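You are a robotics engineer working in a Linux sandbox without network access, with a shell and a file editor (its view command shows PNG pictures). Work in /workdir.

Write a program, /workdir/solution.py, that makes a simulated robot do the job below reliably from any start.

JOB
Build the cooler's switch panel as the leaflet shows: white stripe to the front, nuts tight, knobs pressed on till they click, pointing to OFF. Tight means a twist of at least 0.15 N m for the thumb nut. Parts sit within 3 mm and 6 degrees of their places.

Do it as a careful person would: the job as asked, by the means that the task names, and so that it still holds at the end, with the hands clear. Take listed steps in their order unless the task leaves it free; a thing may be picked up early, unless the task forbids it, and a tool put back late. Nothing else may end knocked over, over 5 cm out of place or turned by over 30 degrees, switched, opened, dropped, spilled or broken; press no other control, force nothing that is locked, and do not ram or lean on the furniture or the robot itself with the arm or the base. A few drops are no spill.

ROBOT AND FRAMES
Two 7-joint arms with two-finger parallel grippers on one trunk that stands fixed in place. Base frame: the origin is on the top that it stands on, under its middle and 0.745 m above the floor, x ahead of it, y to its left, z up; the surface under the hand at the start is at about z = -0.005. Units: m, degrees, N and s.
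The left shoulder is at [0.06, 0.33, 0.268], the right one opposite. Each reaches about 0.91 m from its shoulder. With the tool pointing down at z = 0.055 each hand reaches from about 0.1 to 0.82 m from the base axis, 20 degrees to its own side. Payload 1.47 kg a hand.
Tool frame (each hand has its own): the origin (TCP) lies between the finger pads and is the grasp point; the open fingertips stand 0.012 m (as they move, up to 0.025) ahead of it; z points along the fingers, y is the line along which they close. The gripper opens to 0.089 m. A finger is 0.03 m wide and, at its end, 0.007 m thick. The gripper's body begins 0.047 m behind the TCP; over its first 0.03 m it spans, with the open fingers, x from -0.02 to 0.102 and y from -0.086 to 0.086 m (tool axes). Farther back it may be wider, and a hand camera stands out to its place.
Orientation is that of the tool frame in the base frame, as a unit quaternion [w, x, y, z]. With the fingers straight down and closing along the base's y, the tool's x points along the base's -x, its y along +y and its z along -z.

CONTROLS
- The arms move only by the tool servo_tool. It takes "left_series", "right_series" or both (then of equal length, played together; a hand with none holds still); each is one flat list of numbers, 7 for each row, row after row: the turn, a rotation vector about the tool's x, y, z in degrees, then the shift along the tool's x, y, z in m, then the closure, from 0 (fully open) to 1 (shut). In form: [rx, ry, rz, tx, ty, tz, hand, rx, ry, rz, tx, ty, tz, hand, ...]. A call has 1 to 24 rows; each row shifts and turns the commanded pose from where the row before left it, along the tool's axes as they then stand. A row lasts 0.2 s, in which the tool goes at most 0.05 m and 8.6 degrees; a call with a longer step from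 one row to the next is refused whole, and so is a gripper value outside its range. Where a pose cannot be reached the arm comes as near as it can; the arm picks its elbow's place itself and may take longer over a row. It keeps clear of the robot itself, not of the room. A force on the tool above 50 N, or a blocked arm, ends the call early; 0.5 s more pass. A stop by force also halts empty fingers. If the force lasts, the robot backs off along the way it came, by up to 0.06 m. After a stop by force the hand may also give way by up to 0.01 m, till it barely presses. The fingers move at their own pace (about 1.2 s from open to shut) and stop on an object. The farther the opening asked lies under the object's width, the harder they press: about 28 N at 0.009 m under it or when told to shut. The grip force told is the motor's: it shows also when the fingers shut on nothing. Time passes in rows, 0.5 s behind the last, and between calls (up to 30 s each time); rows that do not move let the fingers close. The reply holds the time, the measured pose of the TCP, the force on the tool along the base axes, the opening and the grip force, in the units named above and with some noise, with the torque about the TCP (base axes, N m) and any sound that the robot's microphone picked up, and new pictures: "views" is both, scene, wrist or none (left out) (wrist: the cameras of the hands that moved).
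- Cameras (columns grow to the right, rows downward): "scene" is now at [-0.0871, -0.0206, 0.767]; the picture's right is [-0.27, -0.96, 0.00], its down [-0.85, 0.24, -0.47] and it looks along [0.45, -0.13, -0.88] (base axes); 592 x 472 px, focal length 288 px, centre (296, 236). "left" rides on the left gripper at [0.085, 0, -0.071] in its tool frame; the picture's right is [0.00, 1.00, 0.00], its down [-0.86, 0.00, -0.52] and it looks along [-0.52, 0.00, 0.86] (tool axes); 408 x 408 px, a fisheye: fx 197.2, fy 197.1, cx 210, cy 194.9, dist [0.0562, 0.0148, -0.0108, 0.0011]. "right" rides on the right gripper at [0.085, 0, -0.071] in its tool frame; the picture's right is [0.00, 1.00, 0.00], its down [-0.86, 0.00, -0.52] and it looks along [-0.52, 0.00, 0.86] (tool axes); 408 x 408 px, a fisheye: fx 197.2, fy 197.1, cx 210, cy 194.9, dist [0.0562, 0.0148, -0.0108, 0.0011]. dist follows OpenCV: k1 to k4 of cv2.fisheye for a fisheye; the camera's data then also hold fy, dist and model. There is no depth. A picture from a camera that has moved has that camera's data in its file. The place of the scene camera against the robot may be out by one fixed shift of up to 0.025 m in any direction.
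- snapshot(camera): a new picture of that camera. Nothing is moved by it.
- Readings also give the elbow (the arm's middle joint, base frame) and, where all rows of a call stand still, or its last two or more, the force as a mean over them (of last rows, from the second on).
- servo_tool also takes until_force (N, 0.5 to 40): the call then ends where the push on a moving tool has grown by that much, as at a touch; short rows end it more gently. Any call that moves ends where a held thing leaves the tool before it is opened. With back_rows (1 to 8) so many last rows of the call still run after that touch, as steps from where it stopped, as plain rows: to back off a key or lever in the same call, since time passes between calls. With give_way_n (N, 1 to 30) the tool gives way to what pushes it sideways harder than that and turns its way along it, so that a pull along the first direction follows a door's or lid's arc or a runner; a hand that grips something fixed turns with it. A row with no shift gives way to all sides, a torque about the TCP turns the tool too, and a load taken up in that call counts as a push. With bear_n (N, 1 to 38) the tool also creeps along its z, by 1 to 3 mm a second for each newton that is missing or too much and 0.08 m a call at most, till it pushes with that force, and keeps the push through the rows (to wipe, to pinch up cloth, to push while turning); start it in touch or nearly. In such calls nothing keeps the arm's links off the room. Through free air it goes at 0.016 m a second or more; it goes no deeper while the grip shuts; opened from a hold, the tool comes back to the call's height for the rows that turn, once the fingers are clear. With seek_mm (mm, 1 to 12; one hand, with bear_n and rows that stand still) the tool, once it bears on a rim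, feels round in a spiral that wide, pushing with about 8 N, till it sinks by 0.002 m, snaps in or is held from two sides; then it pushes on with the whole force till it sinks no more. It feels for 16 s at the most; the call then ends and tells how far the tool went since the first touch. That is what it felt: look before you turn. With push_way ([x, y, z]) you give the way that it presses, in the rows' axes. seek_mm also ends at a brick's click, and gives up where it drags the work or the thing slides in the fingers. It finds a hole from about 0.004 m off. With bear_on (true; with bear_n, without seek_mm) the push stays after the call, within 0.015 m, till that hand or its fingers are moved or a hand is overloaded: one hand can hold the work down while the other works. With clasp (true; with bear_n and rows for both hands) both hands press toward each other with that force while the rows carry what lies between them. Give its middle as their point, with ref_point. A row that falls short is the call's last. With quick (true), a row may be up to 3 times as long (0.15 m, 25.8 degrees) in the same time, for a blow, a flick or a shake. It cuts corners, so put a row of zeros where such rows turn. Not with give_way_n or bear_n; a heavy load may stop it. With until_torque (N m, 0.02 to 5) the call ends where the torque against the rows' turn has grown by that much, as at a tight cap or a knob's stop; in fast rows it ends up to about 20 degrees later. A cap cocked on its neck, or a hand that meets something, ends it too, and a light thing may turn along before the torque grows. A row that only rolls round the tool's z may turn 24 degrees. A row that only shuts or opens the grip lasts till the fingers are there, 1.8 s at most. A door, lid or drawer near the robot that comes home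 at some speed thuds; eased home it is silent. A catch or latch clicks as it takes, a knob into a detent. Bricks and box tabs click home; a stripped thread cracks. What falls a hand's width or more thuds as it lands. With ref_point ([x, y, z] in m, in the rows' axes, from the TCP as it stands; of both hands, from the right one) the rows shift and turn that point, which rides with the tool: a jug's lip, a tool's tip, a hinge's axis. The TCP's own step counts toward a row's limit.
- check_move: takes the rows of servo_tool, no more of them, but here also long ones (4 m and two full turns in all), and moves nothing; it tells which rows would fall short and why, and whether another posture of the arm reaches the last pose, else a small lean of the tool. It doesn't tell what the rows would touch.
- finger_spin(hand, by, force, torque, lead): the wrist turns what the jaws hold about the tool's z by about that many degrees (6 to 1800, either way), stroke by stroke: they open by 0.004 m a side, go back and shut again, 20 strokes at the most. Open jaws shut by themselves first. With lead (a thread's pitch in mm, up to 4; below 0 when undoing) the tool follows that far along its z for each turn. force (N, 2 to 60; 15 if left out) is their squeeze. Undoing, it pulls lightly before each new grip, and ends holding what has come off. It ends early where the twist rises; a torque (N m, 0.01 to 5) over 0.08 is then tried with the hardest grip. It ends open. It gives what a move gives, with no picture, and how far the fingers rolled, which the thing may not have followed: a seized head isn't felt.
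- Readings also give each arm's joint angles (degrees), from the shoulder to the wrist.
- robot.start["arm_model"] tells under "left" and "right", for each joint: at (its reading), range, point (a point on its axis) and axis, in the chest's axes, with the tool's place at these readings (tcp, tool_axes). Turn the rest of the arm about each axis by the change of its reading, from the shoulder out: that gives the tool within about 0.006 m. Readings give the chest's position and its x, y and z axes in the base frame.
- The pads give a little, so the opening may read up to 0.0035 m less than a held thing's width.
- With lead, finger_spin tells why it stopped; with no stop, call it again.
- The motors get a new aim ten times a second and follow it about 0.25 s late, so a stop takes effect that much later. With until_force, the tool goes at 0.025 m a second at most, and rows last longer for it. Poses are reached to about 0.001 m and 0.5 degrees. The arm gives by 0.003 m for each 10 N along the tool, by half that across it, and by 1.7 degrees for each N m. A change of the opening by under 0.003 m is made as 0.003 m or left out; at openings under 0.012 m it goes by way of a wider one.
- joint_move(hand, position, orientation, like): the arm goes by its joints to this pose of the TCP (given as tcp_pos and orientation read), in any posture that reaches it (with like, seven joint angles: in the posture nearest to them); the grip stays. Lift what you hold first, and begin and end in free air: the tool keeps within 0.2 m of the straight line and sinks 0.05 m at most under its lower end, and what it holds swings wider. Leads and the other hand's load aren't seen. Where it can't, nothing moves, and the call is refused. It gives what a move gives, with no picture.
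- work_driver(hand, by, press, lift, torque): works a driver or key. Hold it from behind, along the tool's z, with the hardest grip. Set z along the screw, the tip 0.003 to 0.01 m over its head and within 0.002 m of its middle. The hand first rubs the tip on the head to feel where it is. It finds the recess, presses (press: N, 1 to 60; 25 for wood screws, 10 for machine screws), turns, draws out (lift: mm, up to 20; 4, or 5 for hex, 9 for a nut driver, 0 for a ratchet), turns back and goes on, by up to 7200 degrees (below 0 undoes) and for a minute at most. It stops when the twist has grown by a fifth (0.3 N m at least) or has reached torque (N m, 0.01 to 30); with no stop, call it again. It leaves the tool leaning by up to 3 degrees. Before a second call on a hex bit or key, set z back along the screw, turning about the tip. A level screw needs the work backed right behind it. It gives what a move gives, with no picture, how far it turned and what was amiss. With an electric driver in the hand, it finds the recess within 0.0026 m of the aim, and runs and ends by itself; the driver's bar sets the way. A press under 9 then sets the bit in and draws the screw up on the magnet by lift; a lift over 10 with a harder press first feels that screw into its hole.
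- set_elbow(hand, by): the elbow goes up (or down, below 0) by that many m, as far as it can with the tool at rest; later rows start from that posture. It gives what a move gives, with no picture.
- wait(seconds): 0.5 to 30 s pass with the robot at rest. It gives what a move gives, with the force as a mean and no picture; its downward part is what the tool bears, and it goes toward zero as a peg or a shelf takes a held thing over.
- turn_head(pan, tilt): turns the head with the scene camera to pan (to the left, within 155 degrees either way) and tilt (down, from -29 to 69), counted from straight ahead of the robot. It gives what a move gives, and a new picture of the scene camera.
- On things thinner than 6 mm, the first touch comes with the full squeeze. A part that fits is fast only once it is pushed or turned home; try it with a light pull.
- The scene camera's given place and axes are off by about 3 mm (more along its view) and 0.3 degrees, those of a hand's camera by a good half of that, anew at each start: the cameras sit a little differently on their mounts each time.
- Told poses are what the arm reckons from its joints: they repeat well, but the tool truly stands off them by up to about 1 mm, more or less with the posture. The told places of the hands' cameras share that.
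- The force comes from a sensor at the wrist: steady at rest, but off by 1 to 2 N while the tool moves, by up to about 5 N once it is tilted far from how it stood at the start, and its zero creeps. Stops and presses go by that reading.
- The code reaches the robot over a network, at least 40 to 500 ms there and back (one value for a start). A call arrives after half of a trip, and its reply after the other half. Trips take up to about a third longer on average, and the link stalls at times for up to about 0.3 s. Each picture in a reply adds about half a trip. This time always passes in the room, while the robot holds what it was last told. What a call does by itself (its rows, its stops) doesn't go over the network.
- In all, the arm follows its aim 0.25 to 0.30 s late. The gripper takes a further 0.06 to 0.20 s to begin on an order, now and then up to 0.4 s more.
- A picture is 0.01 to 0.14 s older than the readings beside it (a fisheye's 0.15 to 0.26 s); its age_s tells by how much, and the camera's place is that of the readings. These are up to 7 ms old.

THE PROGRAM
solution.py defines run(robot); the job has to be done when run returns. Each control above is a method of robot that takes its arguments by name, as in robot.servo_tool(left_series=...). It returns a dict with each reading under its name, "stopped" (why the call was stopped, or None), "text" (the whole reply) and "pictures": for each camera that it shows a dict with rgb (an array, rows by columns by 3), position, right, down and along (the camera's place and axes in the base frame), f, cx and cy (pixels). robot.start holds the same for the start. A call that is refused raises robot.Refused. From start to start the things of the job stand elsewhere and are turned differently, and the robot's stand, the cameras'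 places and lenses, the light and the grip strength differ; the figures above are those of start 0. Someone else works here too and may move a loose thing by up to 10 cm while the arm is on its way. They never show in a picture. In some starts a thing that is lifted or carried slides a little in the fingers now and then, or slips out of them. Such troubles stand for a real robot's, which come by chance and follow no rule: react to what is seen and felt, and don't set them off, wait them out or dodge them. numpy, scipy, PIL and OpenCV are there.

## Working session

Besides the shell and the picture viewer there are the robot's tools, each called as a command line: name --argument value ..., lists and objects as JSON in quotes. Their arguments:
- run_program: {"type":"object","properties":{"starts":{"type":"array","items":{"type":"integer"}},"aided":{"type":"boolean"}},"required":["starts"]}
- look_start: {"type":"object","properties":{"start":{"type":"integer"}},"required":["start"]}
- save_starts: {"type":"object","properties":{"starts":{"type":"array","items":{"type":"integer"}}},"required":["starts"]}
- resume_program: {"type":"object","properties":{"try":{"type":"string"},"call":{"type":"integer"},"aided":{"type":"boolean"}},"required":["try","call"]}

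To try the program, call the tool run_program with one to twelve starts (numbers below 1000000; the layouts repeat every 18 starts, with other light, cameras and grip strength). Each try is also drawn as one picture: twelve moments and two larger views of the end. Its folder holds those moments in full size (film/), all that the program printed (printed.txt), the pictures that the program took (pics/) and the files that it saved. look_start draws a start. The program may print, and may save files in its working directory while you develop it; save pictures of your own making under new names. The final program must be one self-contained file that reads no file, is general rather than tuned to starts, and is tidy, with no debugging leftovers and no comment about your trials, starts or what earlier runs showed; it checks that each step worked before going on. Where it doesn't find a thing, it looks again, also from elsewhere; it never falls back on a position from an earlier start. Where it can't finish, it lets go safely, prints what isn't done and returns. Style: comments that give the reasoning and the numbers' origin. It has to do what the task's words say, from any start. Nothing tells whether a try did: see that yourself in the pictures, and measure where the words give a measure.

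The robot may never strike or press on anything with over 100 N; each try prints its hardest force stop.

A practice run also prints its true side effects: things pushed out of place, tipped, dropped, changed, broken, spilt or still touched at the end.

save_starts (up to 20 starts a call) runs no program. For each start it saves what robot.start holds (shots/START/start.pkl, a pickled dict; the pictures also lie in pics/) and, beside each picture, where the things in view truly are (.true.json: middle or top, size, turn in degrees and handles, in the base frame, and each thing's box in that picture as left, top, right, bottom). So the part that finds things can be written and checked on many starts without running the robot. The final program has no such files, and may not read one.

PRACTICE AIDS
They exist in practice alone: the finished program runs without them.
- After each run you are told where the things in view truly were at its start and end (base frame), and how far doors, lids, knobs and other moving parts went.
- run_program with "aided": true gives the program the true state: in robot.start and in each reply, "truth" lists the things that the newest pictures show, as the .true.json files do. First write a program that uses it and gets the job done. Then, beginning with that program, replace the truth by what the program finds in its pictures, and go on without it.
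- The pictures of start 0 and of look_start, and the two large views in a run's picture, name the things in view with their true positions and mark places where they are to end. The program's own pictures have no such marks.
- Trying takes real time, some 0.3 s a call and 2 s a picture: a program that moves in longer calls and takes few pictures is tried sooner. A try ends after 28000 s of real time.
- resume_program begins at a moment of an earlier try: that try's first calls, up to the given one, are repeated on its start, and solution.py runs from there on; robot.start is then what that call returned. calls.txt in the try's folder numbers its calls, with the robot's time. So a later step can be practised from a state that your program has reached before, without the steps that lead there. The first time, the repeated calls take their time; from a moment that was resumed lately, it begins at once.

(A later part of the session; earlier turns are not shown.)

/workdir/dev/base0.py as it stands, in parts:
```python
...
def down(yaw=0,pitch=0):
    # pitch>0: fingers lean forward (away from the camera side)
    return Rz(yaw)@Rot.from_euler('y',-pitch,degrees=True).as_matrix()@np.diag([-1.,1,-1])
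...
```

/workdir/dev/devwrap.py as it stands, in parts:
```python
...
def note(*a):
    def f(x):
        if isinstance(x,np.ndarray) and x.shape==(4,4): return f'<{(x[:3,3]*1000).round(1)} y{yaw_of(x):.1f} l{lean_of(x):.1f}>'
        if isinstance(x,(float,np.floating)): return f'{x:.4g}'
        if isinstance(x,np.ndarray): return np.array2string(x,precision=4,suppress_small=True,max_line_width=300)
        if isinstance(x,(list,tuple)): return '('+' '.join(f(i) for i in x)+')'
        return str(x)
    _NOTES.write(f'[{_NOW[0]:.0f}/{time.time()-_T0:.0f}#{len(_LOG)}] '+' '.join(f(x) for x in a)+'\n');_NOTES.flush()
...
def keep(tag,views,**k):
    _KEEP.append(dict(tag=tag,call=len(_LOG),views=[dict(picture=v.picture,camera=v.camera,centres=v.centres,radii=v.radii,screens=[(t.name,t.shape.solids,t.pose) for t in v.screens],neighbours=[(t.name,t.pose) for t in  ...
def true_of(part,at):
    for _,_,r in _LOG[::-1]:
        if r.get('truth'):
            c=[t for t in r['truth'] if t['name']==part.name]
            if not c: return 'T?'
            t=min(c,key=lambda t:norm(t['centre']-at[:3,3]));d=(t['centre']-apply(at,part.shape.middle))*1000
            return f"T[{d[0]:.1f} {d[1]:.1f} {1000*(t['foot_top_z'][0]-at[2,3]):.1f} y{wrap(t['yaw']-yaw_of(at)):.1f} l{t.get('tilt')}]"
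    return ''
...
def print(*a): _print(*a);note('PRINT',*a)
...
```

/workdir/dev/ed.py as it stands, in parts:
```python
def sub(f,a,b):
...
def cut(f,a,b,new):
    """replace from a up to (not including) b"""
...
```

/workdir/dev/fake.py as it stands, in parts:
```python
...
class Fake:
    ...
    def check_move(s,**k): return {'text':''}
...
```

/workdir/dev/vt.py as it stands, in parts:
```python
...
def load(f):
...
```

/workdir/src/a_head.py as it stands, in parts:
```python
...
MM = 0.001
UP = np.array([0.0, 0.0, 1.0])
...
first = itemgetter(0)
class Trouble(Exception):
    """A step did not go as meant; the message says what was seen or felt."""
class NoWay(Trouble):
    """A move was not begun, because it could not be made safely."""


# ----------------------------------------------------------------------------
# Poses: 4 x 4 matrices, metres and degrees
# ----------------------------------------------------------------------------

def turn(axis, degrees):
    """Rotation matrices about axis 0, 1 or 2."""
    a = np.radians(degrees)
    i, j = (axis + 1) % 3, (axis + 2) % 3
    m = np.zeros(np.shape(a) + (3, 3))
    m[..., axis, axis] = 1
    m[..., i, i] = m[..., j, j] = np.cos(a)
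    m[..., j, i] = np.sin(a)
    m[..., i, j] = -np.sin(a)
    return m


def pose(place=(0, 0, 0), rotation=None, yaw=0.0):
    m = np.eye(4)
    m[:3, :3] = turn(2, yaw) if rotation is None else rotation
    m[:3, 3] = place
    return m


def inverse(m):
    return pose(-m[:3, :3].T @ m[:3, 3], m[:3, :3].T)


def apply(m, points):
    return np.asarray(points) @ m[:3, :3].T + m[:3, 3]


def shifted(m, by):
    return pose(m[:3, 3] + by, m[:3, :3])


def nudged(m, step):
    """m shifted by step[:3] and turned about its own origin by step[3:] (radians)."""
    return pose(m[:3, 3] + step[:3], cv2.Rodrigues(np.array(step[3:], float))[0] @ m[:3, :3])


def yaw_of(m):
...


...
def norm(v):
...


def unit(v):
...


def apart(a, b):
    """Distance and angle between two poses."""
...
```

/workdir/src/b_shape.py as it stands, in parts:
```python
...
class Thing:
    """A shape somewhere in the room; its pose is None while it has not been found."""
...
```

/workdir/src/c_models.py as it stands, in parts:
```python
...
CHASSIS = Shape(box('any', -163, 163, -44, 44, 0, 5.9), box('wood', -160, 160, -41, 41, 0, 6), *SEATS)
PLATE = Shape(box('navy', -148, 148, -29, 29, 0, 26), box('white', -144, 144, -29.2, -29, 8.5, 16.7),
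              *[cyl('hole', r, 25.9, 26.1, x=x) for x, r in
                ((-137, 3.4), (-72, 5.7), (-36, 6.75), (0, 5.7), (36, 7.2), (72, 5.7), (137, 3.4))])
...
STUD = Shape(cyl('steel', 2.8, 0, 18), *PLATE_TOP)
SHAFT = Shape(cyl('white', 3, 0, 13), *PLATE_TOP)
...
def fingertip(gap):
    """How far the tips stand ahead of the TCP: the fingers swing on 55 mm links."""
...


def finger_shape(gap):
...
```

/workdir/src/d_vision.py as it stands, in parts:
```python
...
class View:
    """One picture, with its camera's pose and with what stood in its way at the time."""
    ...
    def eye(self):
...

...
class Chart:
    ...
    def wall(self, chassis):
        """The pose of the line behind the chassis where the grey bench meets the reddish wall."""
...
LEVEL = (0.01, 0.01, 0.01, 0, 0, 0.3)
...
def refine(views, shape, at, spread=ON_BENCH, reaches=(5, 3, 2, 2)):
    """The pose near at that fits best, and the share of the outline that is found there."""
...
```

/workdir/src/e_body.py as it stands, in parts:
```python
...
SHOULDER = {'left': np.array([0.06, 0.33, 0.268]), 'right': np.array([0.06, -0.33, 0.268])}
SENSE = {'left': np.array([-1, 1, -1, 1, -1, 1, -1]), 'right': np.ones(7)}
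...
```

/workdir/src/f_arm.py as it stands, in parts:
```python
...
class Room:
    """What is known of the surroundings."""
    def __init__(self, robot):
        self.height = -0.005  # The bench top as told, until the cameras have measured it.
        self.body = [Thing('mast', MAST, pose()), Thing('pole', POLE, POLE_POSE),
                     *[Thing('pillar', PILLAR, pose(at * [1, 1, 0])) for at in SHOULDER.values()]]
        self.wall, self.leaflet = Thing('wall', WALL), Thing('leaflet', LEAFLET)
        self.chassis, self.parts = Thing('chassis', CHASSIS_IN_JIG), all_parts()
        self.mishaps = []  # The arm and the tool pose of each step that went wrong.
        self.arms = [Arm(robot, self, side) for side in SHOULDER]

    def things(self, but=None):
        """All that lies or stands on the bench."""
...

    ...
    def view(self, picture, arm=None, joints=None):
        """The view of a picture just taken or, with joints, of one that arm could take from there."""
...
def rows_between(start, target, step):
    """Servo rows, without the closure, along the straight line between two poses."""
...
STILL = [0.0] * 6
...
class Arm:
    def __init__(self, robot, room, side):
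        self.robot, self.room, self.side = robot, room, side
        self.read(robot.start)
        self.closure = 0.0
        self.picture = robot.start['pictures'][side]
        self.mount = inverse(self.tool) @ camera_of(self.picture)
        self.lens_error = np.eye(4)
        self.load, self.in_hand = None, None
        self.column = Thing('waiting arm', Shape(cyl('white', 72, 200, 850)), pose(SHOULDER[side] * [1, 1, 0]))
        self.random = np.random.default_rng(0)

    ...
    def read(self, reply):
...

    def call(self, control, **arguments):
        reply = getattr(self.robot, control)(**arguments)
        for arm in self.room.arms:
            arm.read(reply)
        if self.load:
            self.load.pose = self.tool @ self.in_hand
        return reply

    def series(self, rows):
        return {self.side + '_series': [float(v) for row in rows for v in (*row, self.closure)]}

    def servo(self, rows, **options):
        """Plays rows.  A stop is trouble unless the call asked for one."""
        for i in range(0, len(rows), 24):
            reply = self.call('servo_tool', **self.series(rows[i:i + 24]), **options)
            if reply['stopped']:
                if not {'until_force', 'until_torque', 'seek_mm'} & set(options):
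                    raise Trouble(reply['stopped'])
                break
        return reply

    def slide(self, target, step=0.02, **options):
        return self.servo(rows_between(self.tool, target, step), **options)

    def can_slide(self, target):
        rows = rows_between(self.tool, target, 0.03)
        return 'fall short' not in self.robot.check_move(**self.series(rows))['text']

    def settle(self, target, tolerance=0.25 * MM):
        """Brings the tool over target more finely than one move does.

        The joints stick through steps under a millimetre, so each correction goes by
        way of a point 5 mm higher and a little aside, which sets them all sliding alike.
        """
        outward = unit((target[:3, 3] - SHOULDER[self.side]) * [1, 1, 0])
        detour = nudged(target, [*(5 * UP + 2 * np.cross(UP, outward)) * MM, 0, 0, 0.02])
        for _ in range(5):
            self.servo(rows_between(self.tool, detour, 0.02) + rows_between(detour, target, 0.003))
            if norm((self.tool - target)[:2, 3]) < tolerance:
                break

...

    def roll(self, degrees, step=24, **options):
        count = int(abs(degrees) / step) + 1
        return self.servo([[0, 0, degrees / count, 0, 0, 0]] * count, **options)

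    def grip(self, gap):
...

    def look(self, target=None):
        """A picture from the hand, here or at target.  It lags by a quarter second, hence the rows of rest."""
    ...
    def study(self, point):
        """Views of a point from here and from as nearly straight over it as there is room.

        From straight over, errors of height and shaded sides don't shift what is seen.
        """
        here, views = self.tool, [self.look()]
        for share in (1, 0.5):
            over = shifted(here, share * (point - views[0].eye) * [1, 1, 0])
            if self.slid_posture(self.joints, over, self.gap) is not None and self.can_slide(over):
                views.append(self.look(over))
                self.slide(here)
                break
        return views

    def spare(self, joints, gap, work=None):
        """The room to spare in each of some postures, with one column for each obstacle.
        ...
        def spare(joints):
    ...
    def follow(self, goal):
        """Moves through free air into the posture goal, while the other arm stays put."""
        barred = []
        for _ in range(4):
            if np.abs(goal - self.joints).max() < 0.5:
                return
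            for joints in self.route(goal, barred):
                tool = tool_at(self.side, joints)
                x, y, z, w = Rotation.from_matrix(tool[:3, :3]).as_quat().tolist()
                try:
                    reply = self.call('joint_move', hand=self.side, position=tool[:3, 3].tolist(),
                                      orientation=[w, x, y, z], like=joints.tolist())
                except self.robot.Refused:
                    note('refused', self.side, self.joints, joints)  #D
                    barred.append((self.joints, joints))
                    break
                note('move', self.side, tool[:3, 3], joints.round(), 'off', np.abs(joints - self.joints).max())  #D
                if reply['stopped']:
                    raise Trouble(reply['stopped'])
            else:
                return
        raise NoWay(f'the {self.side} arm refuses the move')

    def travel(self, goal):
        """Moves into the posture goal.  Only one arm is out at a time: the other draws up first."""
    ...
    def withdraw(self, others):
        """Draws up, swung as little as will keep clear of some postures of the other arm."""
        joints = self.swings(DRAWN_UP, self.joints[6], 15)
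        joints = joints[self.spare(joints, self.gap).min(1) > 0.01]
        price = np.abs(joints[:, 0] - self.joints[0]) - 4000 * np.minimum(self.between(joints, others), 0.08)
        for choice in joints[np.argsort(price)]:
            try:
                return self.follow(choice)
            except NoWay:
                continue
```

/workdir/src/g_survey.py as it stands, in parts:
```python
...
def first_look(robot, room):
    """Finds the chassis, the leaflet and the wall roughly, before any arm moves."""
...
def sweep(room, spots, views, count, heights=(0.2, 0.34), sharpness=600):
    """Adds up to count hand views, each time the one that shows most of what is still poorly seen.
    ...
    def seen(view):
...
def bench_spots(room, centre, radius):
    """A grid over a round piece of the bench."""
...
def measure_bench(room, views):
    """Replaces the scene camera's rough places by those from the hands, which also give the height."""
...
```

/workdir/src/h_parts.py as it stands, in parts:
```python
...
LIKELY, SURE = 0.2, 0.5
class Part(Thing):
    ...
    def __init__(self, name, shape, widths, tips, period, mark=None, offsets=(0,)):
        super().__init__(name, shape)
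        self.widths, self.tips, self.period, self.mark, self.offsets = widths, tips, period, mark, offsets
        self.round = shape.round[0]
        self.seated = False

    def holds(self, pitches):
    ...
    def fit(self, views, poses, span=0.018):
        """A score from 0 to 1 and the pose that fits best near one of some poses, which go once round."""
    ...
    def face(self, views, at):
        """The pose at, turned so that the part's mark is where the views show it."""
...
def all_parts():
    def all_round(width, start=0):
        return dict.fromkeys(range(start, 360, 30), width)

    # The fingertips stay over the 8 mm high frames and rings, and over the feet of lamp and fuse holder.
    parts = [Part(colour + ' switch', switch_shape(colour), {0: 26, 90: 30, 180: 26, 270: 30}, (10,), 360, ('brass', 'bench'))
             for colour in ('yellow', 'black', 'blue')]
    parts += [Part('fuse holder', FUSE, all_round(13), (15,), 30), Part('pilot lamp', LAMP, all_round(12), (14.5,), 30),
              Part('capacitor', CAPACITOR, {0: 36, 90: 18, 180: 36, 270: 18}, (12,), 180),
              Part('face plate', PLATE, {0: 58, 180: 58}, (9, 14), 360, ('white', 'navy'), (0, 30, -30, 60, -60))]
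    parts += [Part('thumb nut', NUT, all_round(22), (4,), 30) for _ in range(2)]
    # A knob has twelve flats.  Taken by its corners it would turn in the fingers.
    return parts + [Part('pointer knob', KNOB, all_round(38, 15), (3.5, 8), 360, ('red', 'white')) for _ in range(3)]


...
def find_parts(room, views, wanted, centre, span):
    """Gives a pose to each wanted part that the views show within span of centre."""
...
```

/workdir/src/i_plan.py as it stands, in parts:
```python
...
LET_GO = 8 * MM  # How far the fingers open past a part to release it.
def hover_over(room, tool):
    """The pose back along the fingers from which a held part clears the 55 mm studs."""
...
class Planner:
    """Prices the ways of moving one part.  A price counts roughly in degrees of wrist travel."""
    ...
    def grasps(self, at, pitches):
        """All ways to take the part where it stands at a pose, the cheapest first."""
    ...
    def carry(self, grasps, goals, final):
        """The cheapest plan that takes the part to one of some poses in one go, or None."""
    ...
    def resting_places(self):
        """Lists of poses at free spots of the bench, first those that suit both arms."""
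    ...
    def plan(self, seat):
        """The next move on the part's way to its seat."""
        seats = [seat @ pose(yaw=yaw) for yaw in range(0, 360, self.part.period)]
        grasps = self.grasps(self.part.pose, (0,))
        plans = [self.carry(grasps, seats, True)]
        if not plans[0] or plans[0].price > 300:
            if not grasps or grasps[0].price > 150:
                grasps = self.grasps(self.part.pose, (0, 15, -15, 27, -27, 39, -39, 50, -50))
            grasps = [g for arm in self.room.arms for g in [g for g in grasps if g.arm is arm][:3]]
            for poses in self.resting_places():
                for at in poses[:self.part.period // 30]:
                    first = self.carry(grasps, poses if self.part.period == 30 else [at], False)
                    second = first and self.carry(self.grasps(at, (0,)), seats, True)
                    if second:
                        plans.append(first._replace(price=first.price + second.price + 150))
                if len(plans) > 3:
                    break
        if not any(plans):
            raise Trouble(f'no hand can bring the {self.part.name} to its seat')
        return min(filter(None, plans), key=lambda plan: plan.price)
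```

```bash
cd /workdir/dev && cat > /tmp/e.py <<'E'
import sys;sys.path.insert(0,'/workdir/dev')
from ed import *
sub('a_head.py','''could not be made safely."""
''','''could not be made safely."""


class Slip(Trouble):
    """A held part slid in the fingers or fell out of them."""
''')
sub('f_arm.py','''        self.mishaps = []  # The arm and the tool pose of each step that went wrong.
''','''        self.bench = None  # The piece of bench between the things on it, where it is sure to be bench.
        self.doing, self.mishaps = None, []  # The arm and tool pose of this step, and of each that went wrong.
''')
sub('f_arm.py',"self.load, self.in_hand = None, None","self.load, self.in_hand, self.grasp, self.heard = None, None, None, ''")
cut('f_arm.py','    def call(self','    def series(','''    def call(self, control, **arguments):
        try:
            reply = getattr(self.robot, control)(**arguments)
        except self.robot.Refused as refusal:
            raise NoWay(f'the {self.side} arm refuses a move: {refusal}') from refusal
        self.heard += reply.get('heard') or ''
        for arm in self.room.arms:
            arm.read(reply)
        for arm in self.room.arms:
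            part = arm.load
            if part:
                part.pose = arm.tool @ arm.in_hand
                if 'left the tool' in reply['text'] or arm.gap < arm.grasp.width - 4 * MM:
                    arm.load = None
                    part.lose()
                    raise Slip(f'the {part.name} slipped out of the fingers')
        return reply

''')
cut('f_arm.py','    def servo(self','    def settle(','''    def servo(self, rows, **options):
        """Plays rows.  A stop is trouble unless the call asked for it."""
        for i in range(0, len(rows), 24):
            reply = self.call('servo_tool', **self.series(rows[i:i + 24]), **options)
            if reply['stopped']:
                if 'asked' not in reply['stopped'] and 'seek_mm' not in options:
                    raise Trouble(reply['stopped'])
                break
        return reply

    def can_slide(self, target):
        rows = rows_between(self.tool, target, 0.03)
        text = self.robot.check_move(**self.series(rows))['text']  #D
        if 'fall short' in text: note('SHORT', self.joints.round(), text[-260:].replace('\\n', ' '))  #D
        return 'fall short' not in text  #D
        return 'fall short' not in self.robot.check_move(**self.series(rows))['text']

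    def slide(self, target, step=0.02, **options):
        """A straight move.  It is checked first: after falling short, the arm would be off in all later rows."""
        if not self.can_slide(target):
            raise NoWay(f'the {self.side} hand does not reach far enough')
        return self.servo(rows_between(self.tool, target, step), **options)

''')
cut('f_arm.py','        for _ in range(5):\n            self.servo(rows_between(self.tool, detour','    def roll(','''        start = self.tool
        for _ in range(5):
            self.servo(rows_between(start, detour, 0.02) + rows_between(detour, target, 0.003))
            if norm((self.tool - target)[:2, 3]) < tolerance:
                break
            # Part of what is left is chance, and would come back reversed if all of it were corrected.
            start = shifted(self.tool, 0.4 * (target - self.tool)[:3, 3])

    def shift(self, by, step=0.02, **options):
        return self.servo(rows_between(self.tool, shifted(self.tool, by), step), **options)

''')
sub('f_arm.py',"                self.slide(here)\n","                self.shift((here - self.tool)[:3, 3])\n")
sub('f_arm.py',"                except self.robot.Refused:\n","                except NoWay:\n")
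sub('h_parts.py','''        self.seated = False
''','''        self.seated, self.last_seen = False, None

    def lose(self):
        self.last_seen, self.pose = self.middle, None
''')
sub('h_parts.py','all_round(13), (15,)','all_round(13), (15.5,)')
sub('h_parts.py','all_round(12), (14.5,)','all_round(12), (15,)')
sub('i_plan.py','''                    first = self.carry(grasps, poses if self.part.period == 30 else [at], False)
                    second = first and self.carry(self.grasps(at, (0,)), seats, True)
                    if second:
                        plans.append(first._replace(price=first.price + second.price + 150))''','''                    leg = self.carry(grasps, poses if self.part.period == 30 else [at], False)
                    rest = leg and self.carry(self.grasps(at, (0,)), seats, True)
                    if rest:
                        plans.append(leg._replace(price=leg.price + rest.price + 150))''')
open('/workdir/src/j_work.py','w').write('''

# ----------------------------------------------------------------------------
# Taking, carrying and setting in
# ----------------------------------------------------------------------------

def search(room, wanted, centre, radius):
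    """Looks for some parts around a place, and then all over the bench."""
    for centre, radius, count in ((centre, radius, 4), (room.chassis.middle, 0.7, 14)):
        views = sweep(room, bench_spots(room, centre, radius), [], count, (0.14, 0.28), 1300)
        keep('search', part=wanted[0].name, views=views, at=pose(centre), radius=radius, height=room.height, wall=room.wall.pose)  #D
        find_parts(room, views, [p for p in wanted if p.pose is None], centre, radius + 0.04)
        if all(part.pose is not None for part in wanted):
            return
    raise Trouble(f'the {next(p for p in wanted if p.pose is None).name} is not to be found')


def measure_part(arm, part):
    """Measures the part under a hovering hand.  False if it is no longer as it was."""
    views = arm.study(part.middle)
    yaws = [0] if part.round else range(-4, 5, 2) if part.shape is PLATE else range(0, part.period, 15)
    score, at = part.fit(views, [part.pose @ pose(yaw=yaw) for yaw in yaws])
    at = part.face(views, at)
    at, quality = refine(views, part.shape, at, (0.01, 0.01, 0.0005 * (len(views) - 1), 0, 0, 0.3 * (not part.round)), (2, 1.5))
    distance, angle = apart(at, part.pose)
    note('measure', part.name, len(views), score, quality, at, distance * 1000, angle, true_of(part, at))  #D
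    keep('measure', part=part.name, views=views, at=at, prior=part.pose)  #D
    if score < LIKELY:
        part.lose()
        return False
    part.pose = at
    return distance < 0.01 and angle < 12


def check_load(arm, view):
    """How the held part lies in the fingers."""
    own = View(view.picture, arm.mount, arm, [Thing('fingers', finger_shape(arm.gap), np.eye(4))])
    at, quality = refine([own], arm.load.shape, arm.in_hand, (0.005, 0.001, 0, 0, 0, 0), (7, 4, 2, 1.5))
    note('load', arm.load.name, quality, (at - arm.in_hand)[:3, 3] * 1000, arm.gap, true_of(arm.load, arm.load.pose))  #D
    keep('load', part=arm.load.name, views=[own], at=arm.in_hand)  #D


def take(part, grasp):
    arm, tool = grasp.arm, part.pose @ grasp.hold
    hover = hover_over(arm.room, tool)
    arm.slide(hover)
    if arm.slide(tool, 0.005, until_force=4)['stopped']:
        raise Trouble(f'the fingers met something on the way down to the {part.name}')
    arm.grip(0)
    note('grip', part.name, arm.gap, (inverse(tool) @ arm.tool)[:3, 3] * 1000, arm.force)  #D
    if abs(arm.gap - grasp.width) > 2 * MM:
        raise Trouble(f'the fingers shut to {arm.gap / MM:.0f} mm, which is not the width of the {part.name}')
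    # The fingers centre the part and square it up; along them it stays where it was seen.
    arm.load, arm.grasp, arm.in_hand, arm.heard = part, grasp, inverse(grasp.hold), ''
    arm.in_hand[::2, 3] = (inverse(arm.tool) @ part.pose)[::2, 3]
    arm.slide(hover)


def measure_seat(arm, seat):
    """The seat's pose as the hovering hand sees it, which takes in that arm's own errors."""
    chassis = arm.room.chassis
    views = arm.study(apply(chassis.pose, seat.place + seat.entry * UP))
    keep('seat', part=seat.name, views=views, at=chassis.pose, place=seat.place)  #D
    if arm.load:
        check_load(arm, views[-1])
    if seat.pin:
        expected = chassis.pose @ pose(seat.place)
        at, quality = refine(views, seat.pin, expected, (0.002, 0.002, 0, 0, 0, 0), (4, 2, 1.5))
        note('pin', len(views), quality, (inverse(chassis.pose) @ at)[:3, 3] * 1000)  #D
        return at if quality > 0.25 else expected
    at, quality = refine(views, CHASSIS, chassis.pose, LEVEL, (4, 2, 1.5))
    note('seat', len(views), quality, inverse(chassis.pose) @ at)  #D
    if quality < 0.35:
        raise Trouble(f'the {arm.side} hand does not see the seat')
    chassis.pose = at
    return at @ pose(seat.place)


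def lower(arm, goal, entry, enough, feel=False):
    """Lowers the held part from over the height of its first possible touch to within enough of goal."""
    target = goal @ inverse(arm.in_hand)
    # On the way down the joints' friction carries the hand 0.4 mm outward.
    inward = unit((SHOULDER[arm.side] - target[:3, 3]) * [1, 1, 0])
    high = shifted(target, (entry + 4 * MM) * UP + 0.4 * MM * inward)
    arm.slide(shifted(target, (arm.tool - target)[2, 3] * UP))
    if not arm.can_slide(target):
        raise NoWay(f'the {arm.side} hand cannot get down with the {arm.load.name}')
    arm.settle(high)
    note('settled', (inverse(high) @ arm.tool)[:3, 3] * 1000, apart(high, arm.tool)[1], yaw_of(inverse(high) @ arm.tool))  #D

    def short():
        return (arm.tool - target)[2, 3]

    for force, step in ((3, 2 * MM), (8, 0.7 * MM)):
        if short() > enough:
            arm.shift(-(short() + 4 * MM) * UP, step, until_force=force)
            note('touch', force, (inverse(target) @ arm.tool)[:3, 3] * 1000, arm.force, true_of(arm.load, arm.load.pose))  #D
    if feel and short() > enough:
        reply = arm.servo([STILL] * 3, bear_n=8, seek_mm=2.5)
        note('seek', (inverse(target) @ arm.tool)[:3, 3] * 1000, arm.force, reply['stopped'])  #D
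    if short() > enough:
        check_load(arm, arm.look())  #D
        arm.shift((high - arm.tool)[2, 3] * UP, 0.005)
        return False
    return True


def release(arm):
    arm.load = None
    arm.grip(arm.gap + LET_GO)
    arm.shift((hover_over(arm.room, arm.tool) - arm.tool)[:3, 3])


def set_down(arm, plan):
    arm.room.doing = arm, plan.goal @ plan.grasp.hold
    arm.travel(plan.joints)
    if not lower(arm, plan.goal, 12 * MM, 10 * MM):
        raise Trouble(f'the {arm.load.name} met something over the bench')
    arm.load, part = None, arm.load
    part.pose = plan.goal
    release(arm)


def free_hands(room):
    """After trouble: lifts the hands, and puts what they still hold on the bench."""
    for arm in room.arms:
        if arm.closure == 1 and not arm.load:
            arm.grip(arm.gap + LET_GO)
        if arm.tool[2, 3] < room.height + 0.11:
            arm.shift((hover_over(room, arm.tool) - arm.tool)[:3, 3], 0.01)
        if arm.load:
            planner = Planner(room, arm.load)
            plans = (planner.carry([arm.grasp], poses, False) for poses in planner.resting_places())
            plan = min(itertools.islice(filter(None, plans), 3), key=first, default=None)
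            if not plan:
                raise Trouble(f'there is no place to put the {arm.load.name}')
            set_down(arm, plan)


def tighten(arm, nut):
    """Runs the nut down its stud stroke by stroke, till the wrist feels it tight."""
    opening = arm.gap + LET_GO
    arm.grip(opening)
    # With the tips 6.5 mm over the plate, the pads cover the nut's rim all the way down.
    arm.shift((nut.pose[2, 3] + 6.5 * MM + fingertip(opening) - arm.tool[2, 3]) * UP)
    rolls = np.arange(-180, 181, 5)
    joints = arm.joints + np.outer(rolls, np.eye(7)[6] * SENSE[arm.side])
    barred = rolls[(arm.spare(joints, opening, nut).min(1) < 0) | (np.abs(joints[:, 6]) > 160)]
    end = max(barred[barred > 0].min(initial=185) - 5, 0)
    stroke = min(end - barred[barred < 0].max(initial=-185) - 5, 180)
    note('stroke', end, stroke, arm.joints)  #D
    if stroke < 30:
        raise NoWay(f'the {arm.side} hand has no room to turn the nut')
    halfway = arm.tool @ pose(yaw=end - stroke / 2)

    def ahead():
        return stroke / 2 - yaw_of(inverse(halfway) @ arm.tool)

    snug, zeros = False, []
    for _ in range(3600 // stroke):
        arm.roll(ahead() - stroke)
        zeros.append(arm.twist)
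        arm.grip(0)
        if abs(arm.gap - arm.grasp.width) > 2 * MM:
            raise Trouble('the nut is not between the fingers')
        snug, twists = arm.roll(ahead(), 3 if snug else 10, until_torque=0.1)['stopped'], [0]
        note('turn', arm.twist, arm.force, arm.tool, arm.gap, snug)  #D
        while snug and ahead() > 0:
            arm.roll(2.5)
            twists.append(arm.twist - np.mean(zeros))
            note('  tight', twists[-1], arm.tool, true_of(nut, nut.pose))  #D
            if min(twists[-2:]) > 0.21:
                return
        arm.grip(opening)
    raise Trouble('the nut does not get tight')


def click(arm, knob):
    """Presses the knob down till it snaps on."""
    def press(limit):
        zero, top = arm.force, arm.tool[2, 3]
        while 'snap' not in arm.heard and (arm.force - zero)[2] < limit and top - arm.tool[2, 3] < 4 * MM:
            arm.shift([*(arm.force - zero)[:2] * 0.15 * MM, -1.2 * MM])
            note('press', arm.heard, arm.force - zero, (top - arm.tool[2, 3]) * 1000)  #D
        arm.shift((arm.force - zero)[2] * 0.3 * MM * UP)
        return 'snap' in arm.heard

    if not press(24):
        arm.grip(arm.gap + LET_GO)
        arm.shift(0.025 * UP)
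        arm.grip(0)
        arm.shift(-0.02 * UP, MM, until_force=3)
        if not press(40):
            raise Trouble('the knob does not click')


Seat = namedtuple('Seat', 'name place entry enough pin finish')


def leaflet_steps():
    """The seats in the leaflet's order."""
    def seat(name, x, z, entry, enough, pin=None, finish=None):
        return Seat(name, np.array([x, 0, z]) * MM, entry * MM, enough * MM, pin, finish)

    return [seat('yellow switch', 72, 11, 8, 3), seat('black switch', 0, 11, 8, 3), seat('blue switch', -72, 11, 8, 3),
            seat('fuse holder', 36, 11, 8, 3), seat('pilot lamp', -36, 11, 8, 3), seat('capacitor', -110, 11, 9, 3),
            seat('face plate', 0, 11, 28, 2.5),
            *[seat('thumb nut', x, 37, 18, 9, STUD, tighten) for x in (-137, 137)],
            *[seat('pointer knob', x, 40, 11, 6, SHAFT, click) for x in (-72, 0, 72)]]


def try_seat(room, seat):
    """One go at filling a seat.  False if the part has only come nearer to it."""
    parts = [p for p in room.parts if p.name == seat.name and not p.seated]
    for part in parts:
        if part.pose is None:
            search(room, [part], part.last_seen, 0.14)
    at = room.chassis.pose @ pose(seat.place)
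    plan, part = min(((Planner(room, p).plan(at), p) for p in parts), key=lambda choice: choice[0].price)
    grasp, arm = plan.grasp, plan.grasp.arm
    note('PLAN', part.name, arm.side, plan.price, plan.final, grasp.hold, grasp.joints.round(), plan.joints.round())  #D
    goal = plan.goal
    if part.shape is PLATE and plan.final:
        room.doing = arm, plan.goal @ grasp.hold
        arm.travel(plan.joints)
        goal = measure_seat(arm, seat)
    room.doing = arm, part.pose @ grasp.hold
    arm.grip(grasp.opening)
    arm.travel(grasp.joints)
    if not measure_part(arm, part):
        return False
    take(part, grasp)
    if not plan.final:
        set_down(arm, plan)
        return False
    room.doing = arm, plan.goal @ grasp.hold
    arm.travel(plan.joints)
    if part.shape is not PLATE:
        goal = measure_seat(arm, seat) @ inverse(at) @ plan.goal
    else:  #D
        check_load(arm, arm.look())  #D
    for ahead in (0,) if part.shape is PLATE else (0, 1.2, -1.2):
        if lower(arm, shifted(goal, arm.tool[:3, 0] * ahead * MM), seat.entry, seat.enough, part.shape is not PLATE):
            break
    else:
        raise Trouble(f'the {part.name} does not go in')
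    arm.load, part.pose = None, goal
    if seat.finish:
        seat.finish(arm, part)
    release(arm)
    views = arm.study(part.middle)
    score, at = part.fit(views, [goal])
    at = part.face(views, at)
    note('released', part.name, score, inverse(room.chassis.pose) @ at, true_of(part, part.pose))  #D
    keep('released', part=part.name, views=views, at=part.pose)  #D
    part.seated = True
    return True


def fill(room, seat):
    for _ in range(9):
        try:
            free_hands(room)
            room.doing = None
            if try_seat(room, seat):
                return
        except Trouble as trouble:
            print(f'{seat.name}: {trouble}')
            if 'to be found' in str(trouble): raise  #D
            if room.doing and not isinstance(trouble, Slip):
                room.mishaps.append(room.doing)
    raise Trouble(f'the {seat.name} could not be fitted')


def survey(robot, room):
    first_look(robot, room)
    views = [room.view(arm.picture, arm) for arm in room.arms]
    for arm in room.arms:
        arm.shift(max(0.35 - arm.tool[2, 3], 0) * UP, 0.04)
    sweep(room, bench_spots(room, room.chassis.middle, 0.5), views, 10)
    measure_bench(room, views)
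    find_parts(room, views, room.parts, room.chassis.middle, 0.66)
    missing = [part for part in room.parts if part.pose is None]
    if missing:
        search(room, missing, room.chassis.middle, 0.4)
    room.bench = Delaunay([thing.pose[:2, 3] for thing in room.body + room.things()])


def run(robot):
    room = Room(robot)
    survey(robot, room)
    for seat in leaflet_steps():
        fill(room, seat)
    print('done')
''')
E
python /tmp/e.py && ./mk.sh
```

```text
1798 solution.py
```

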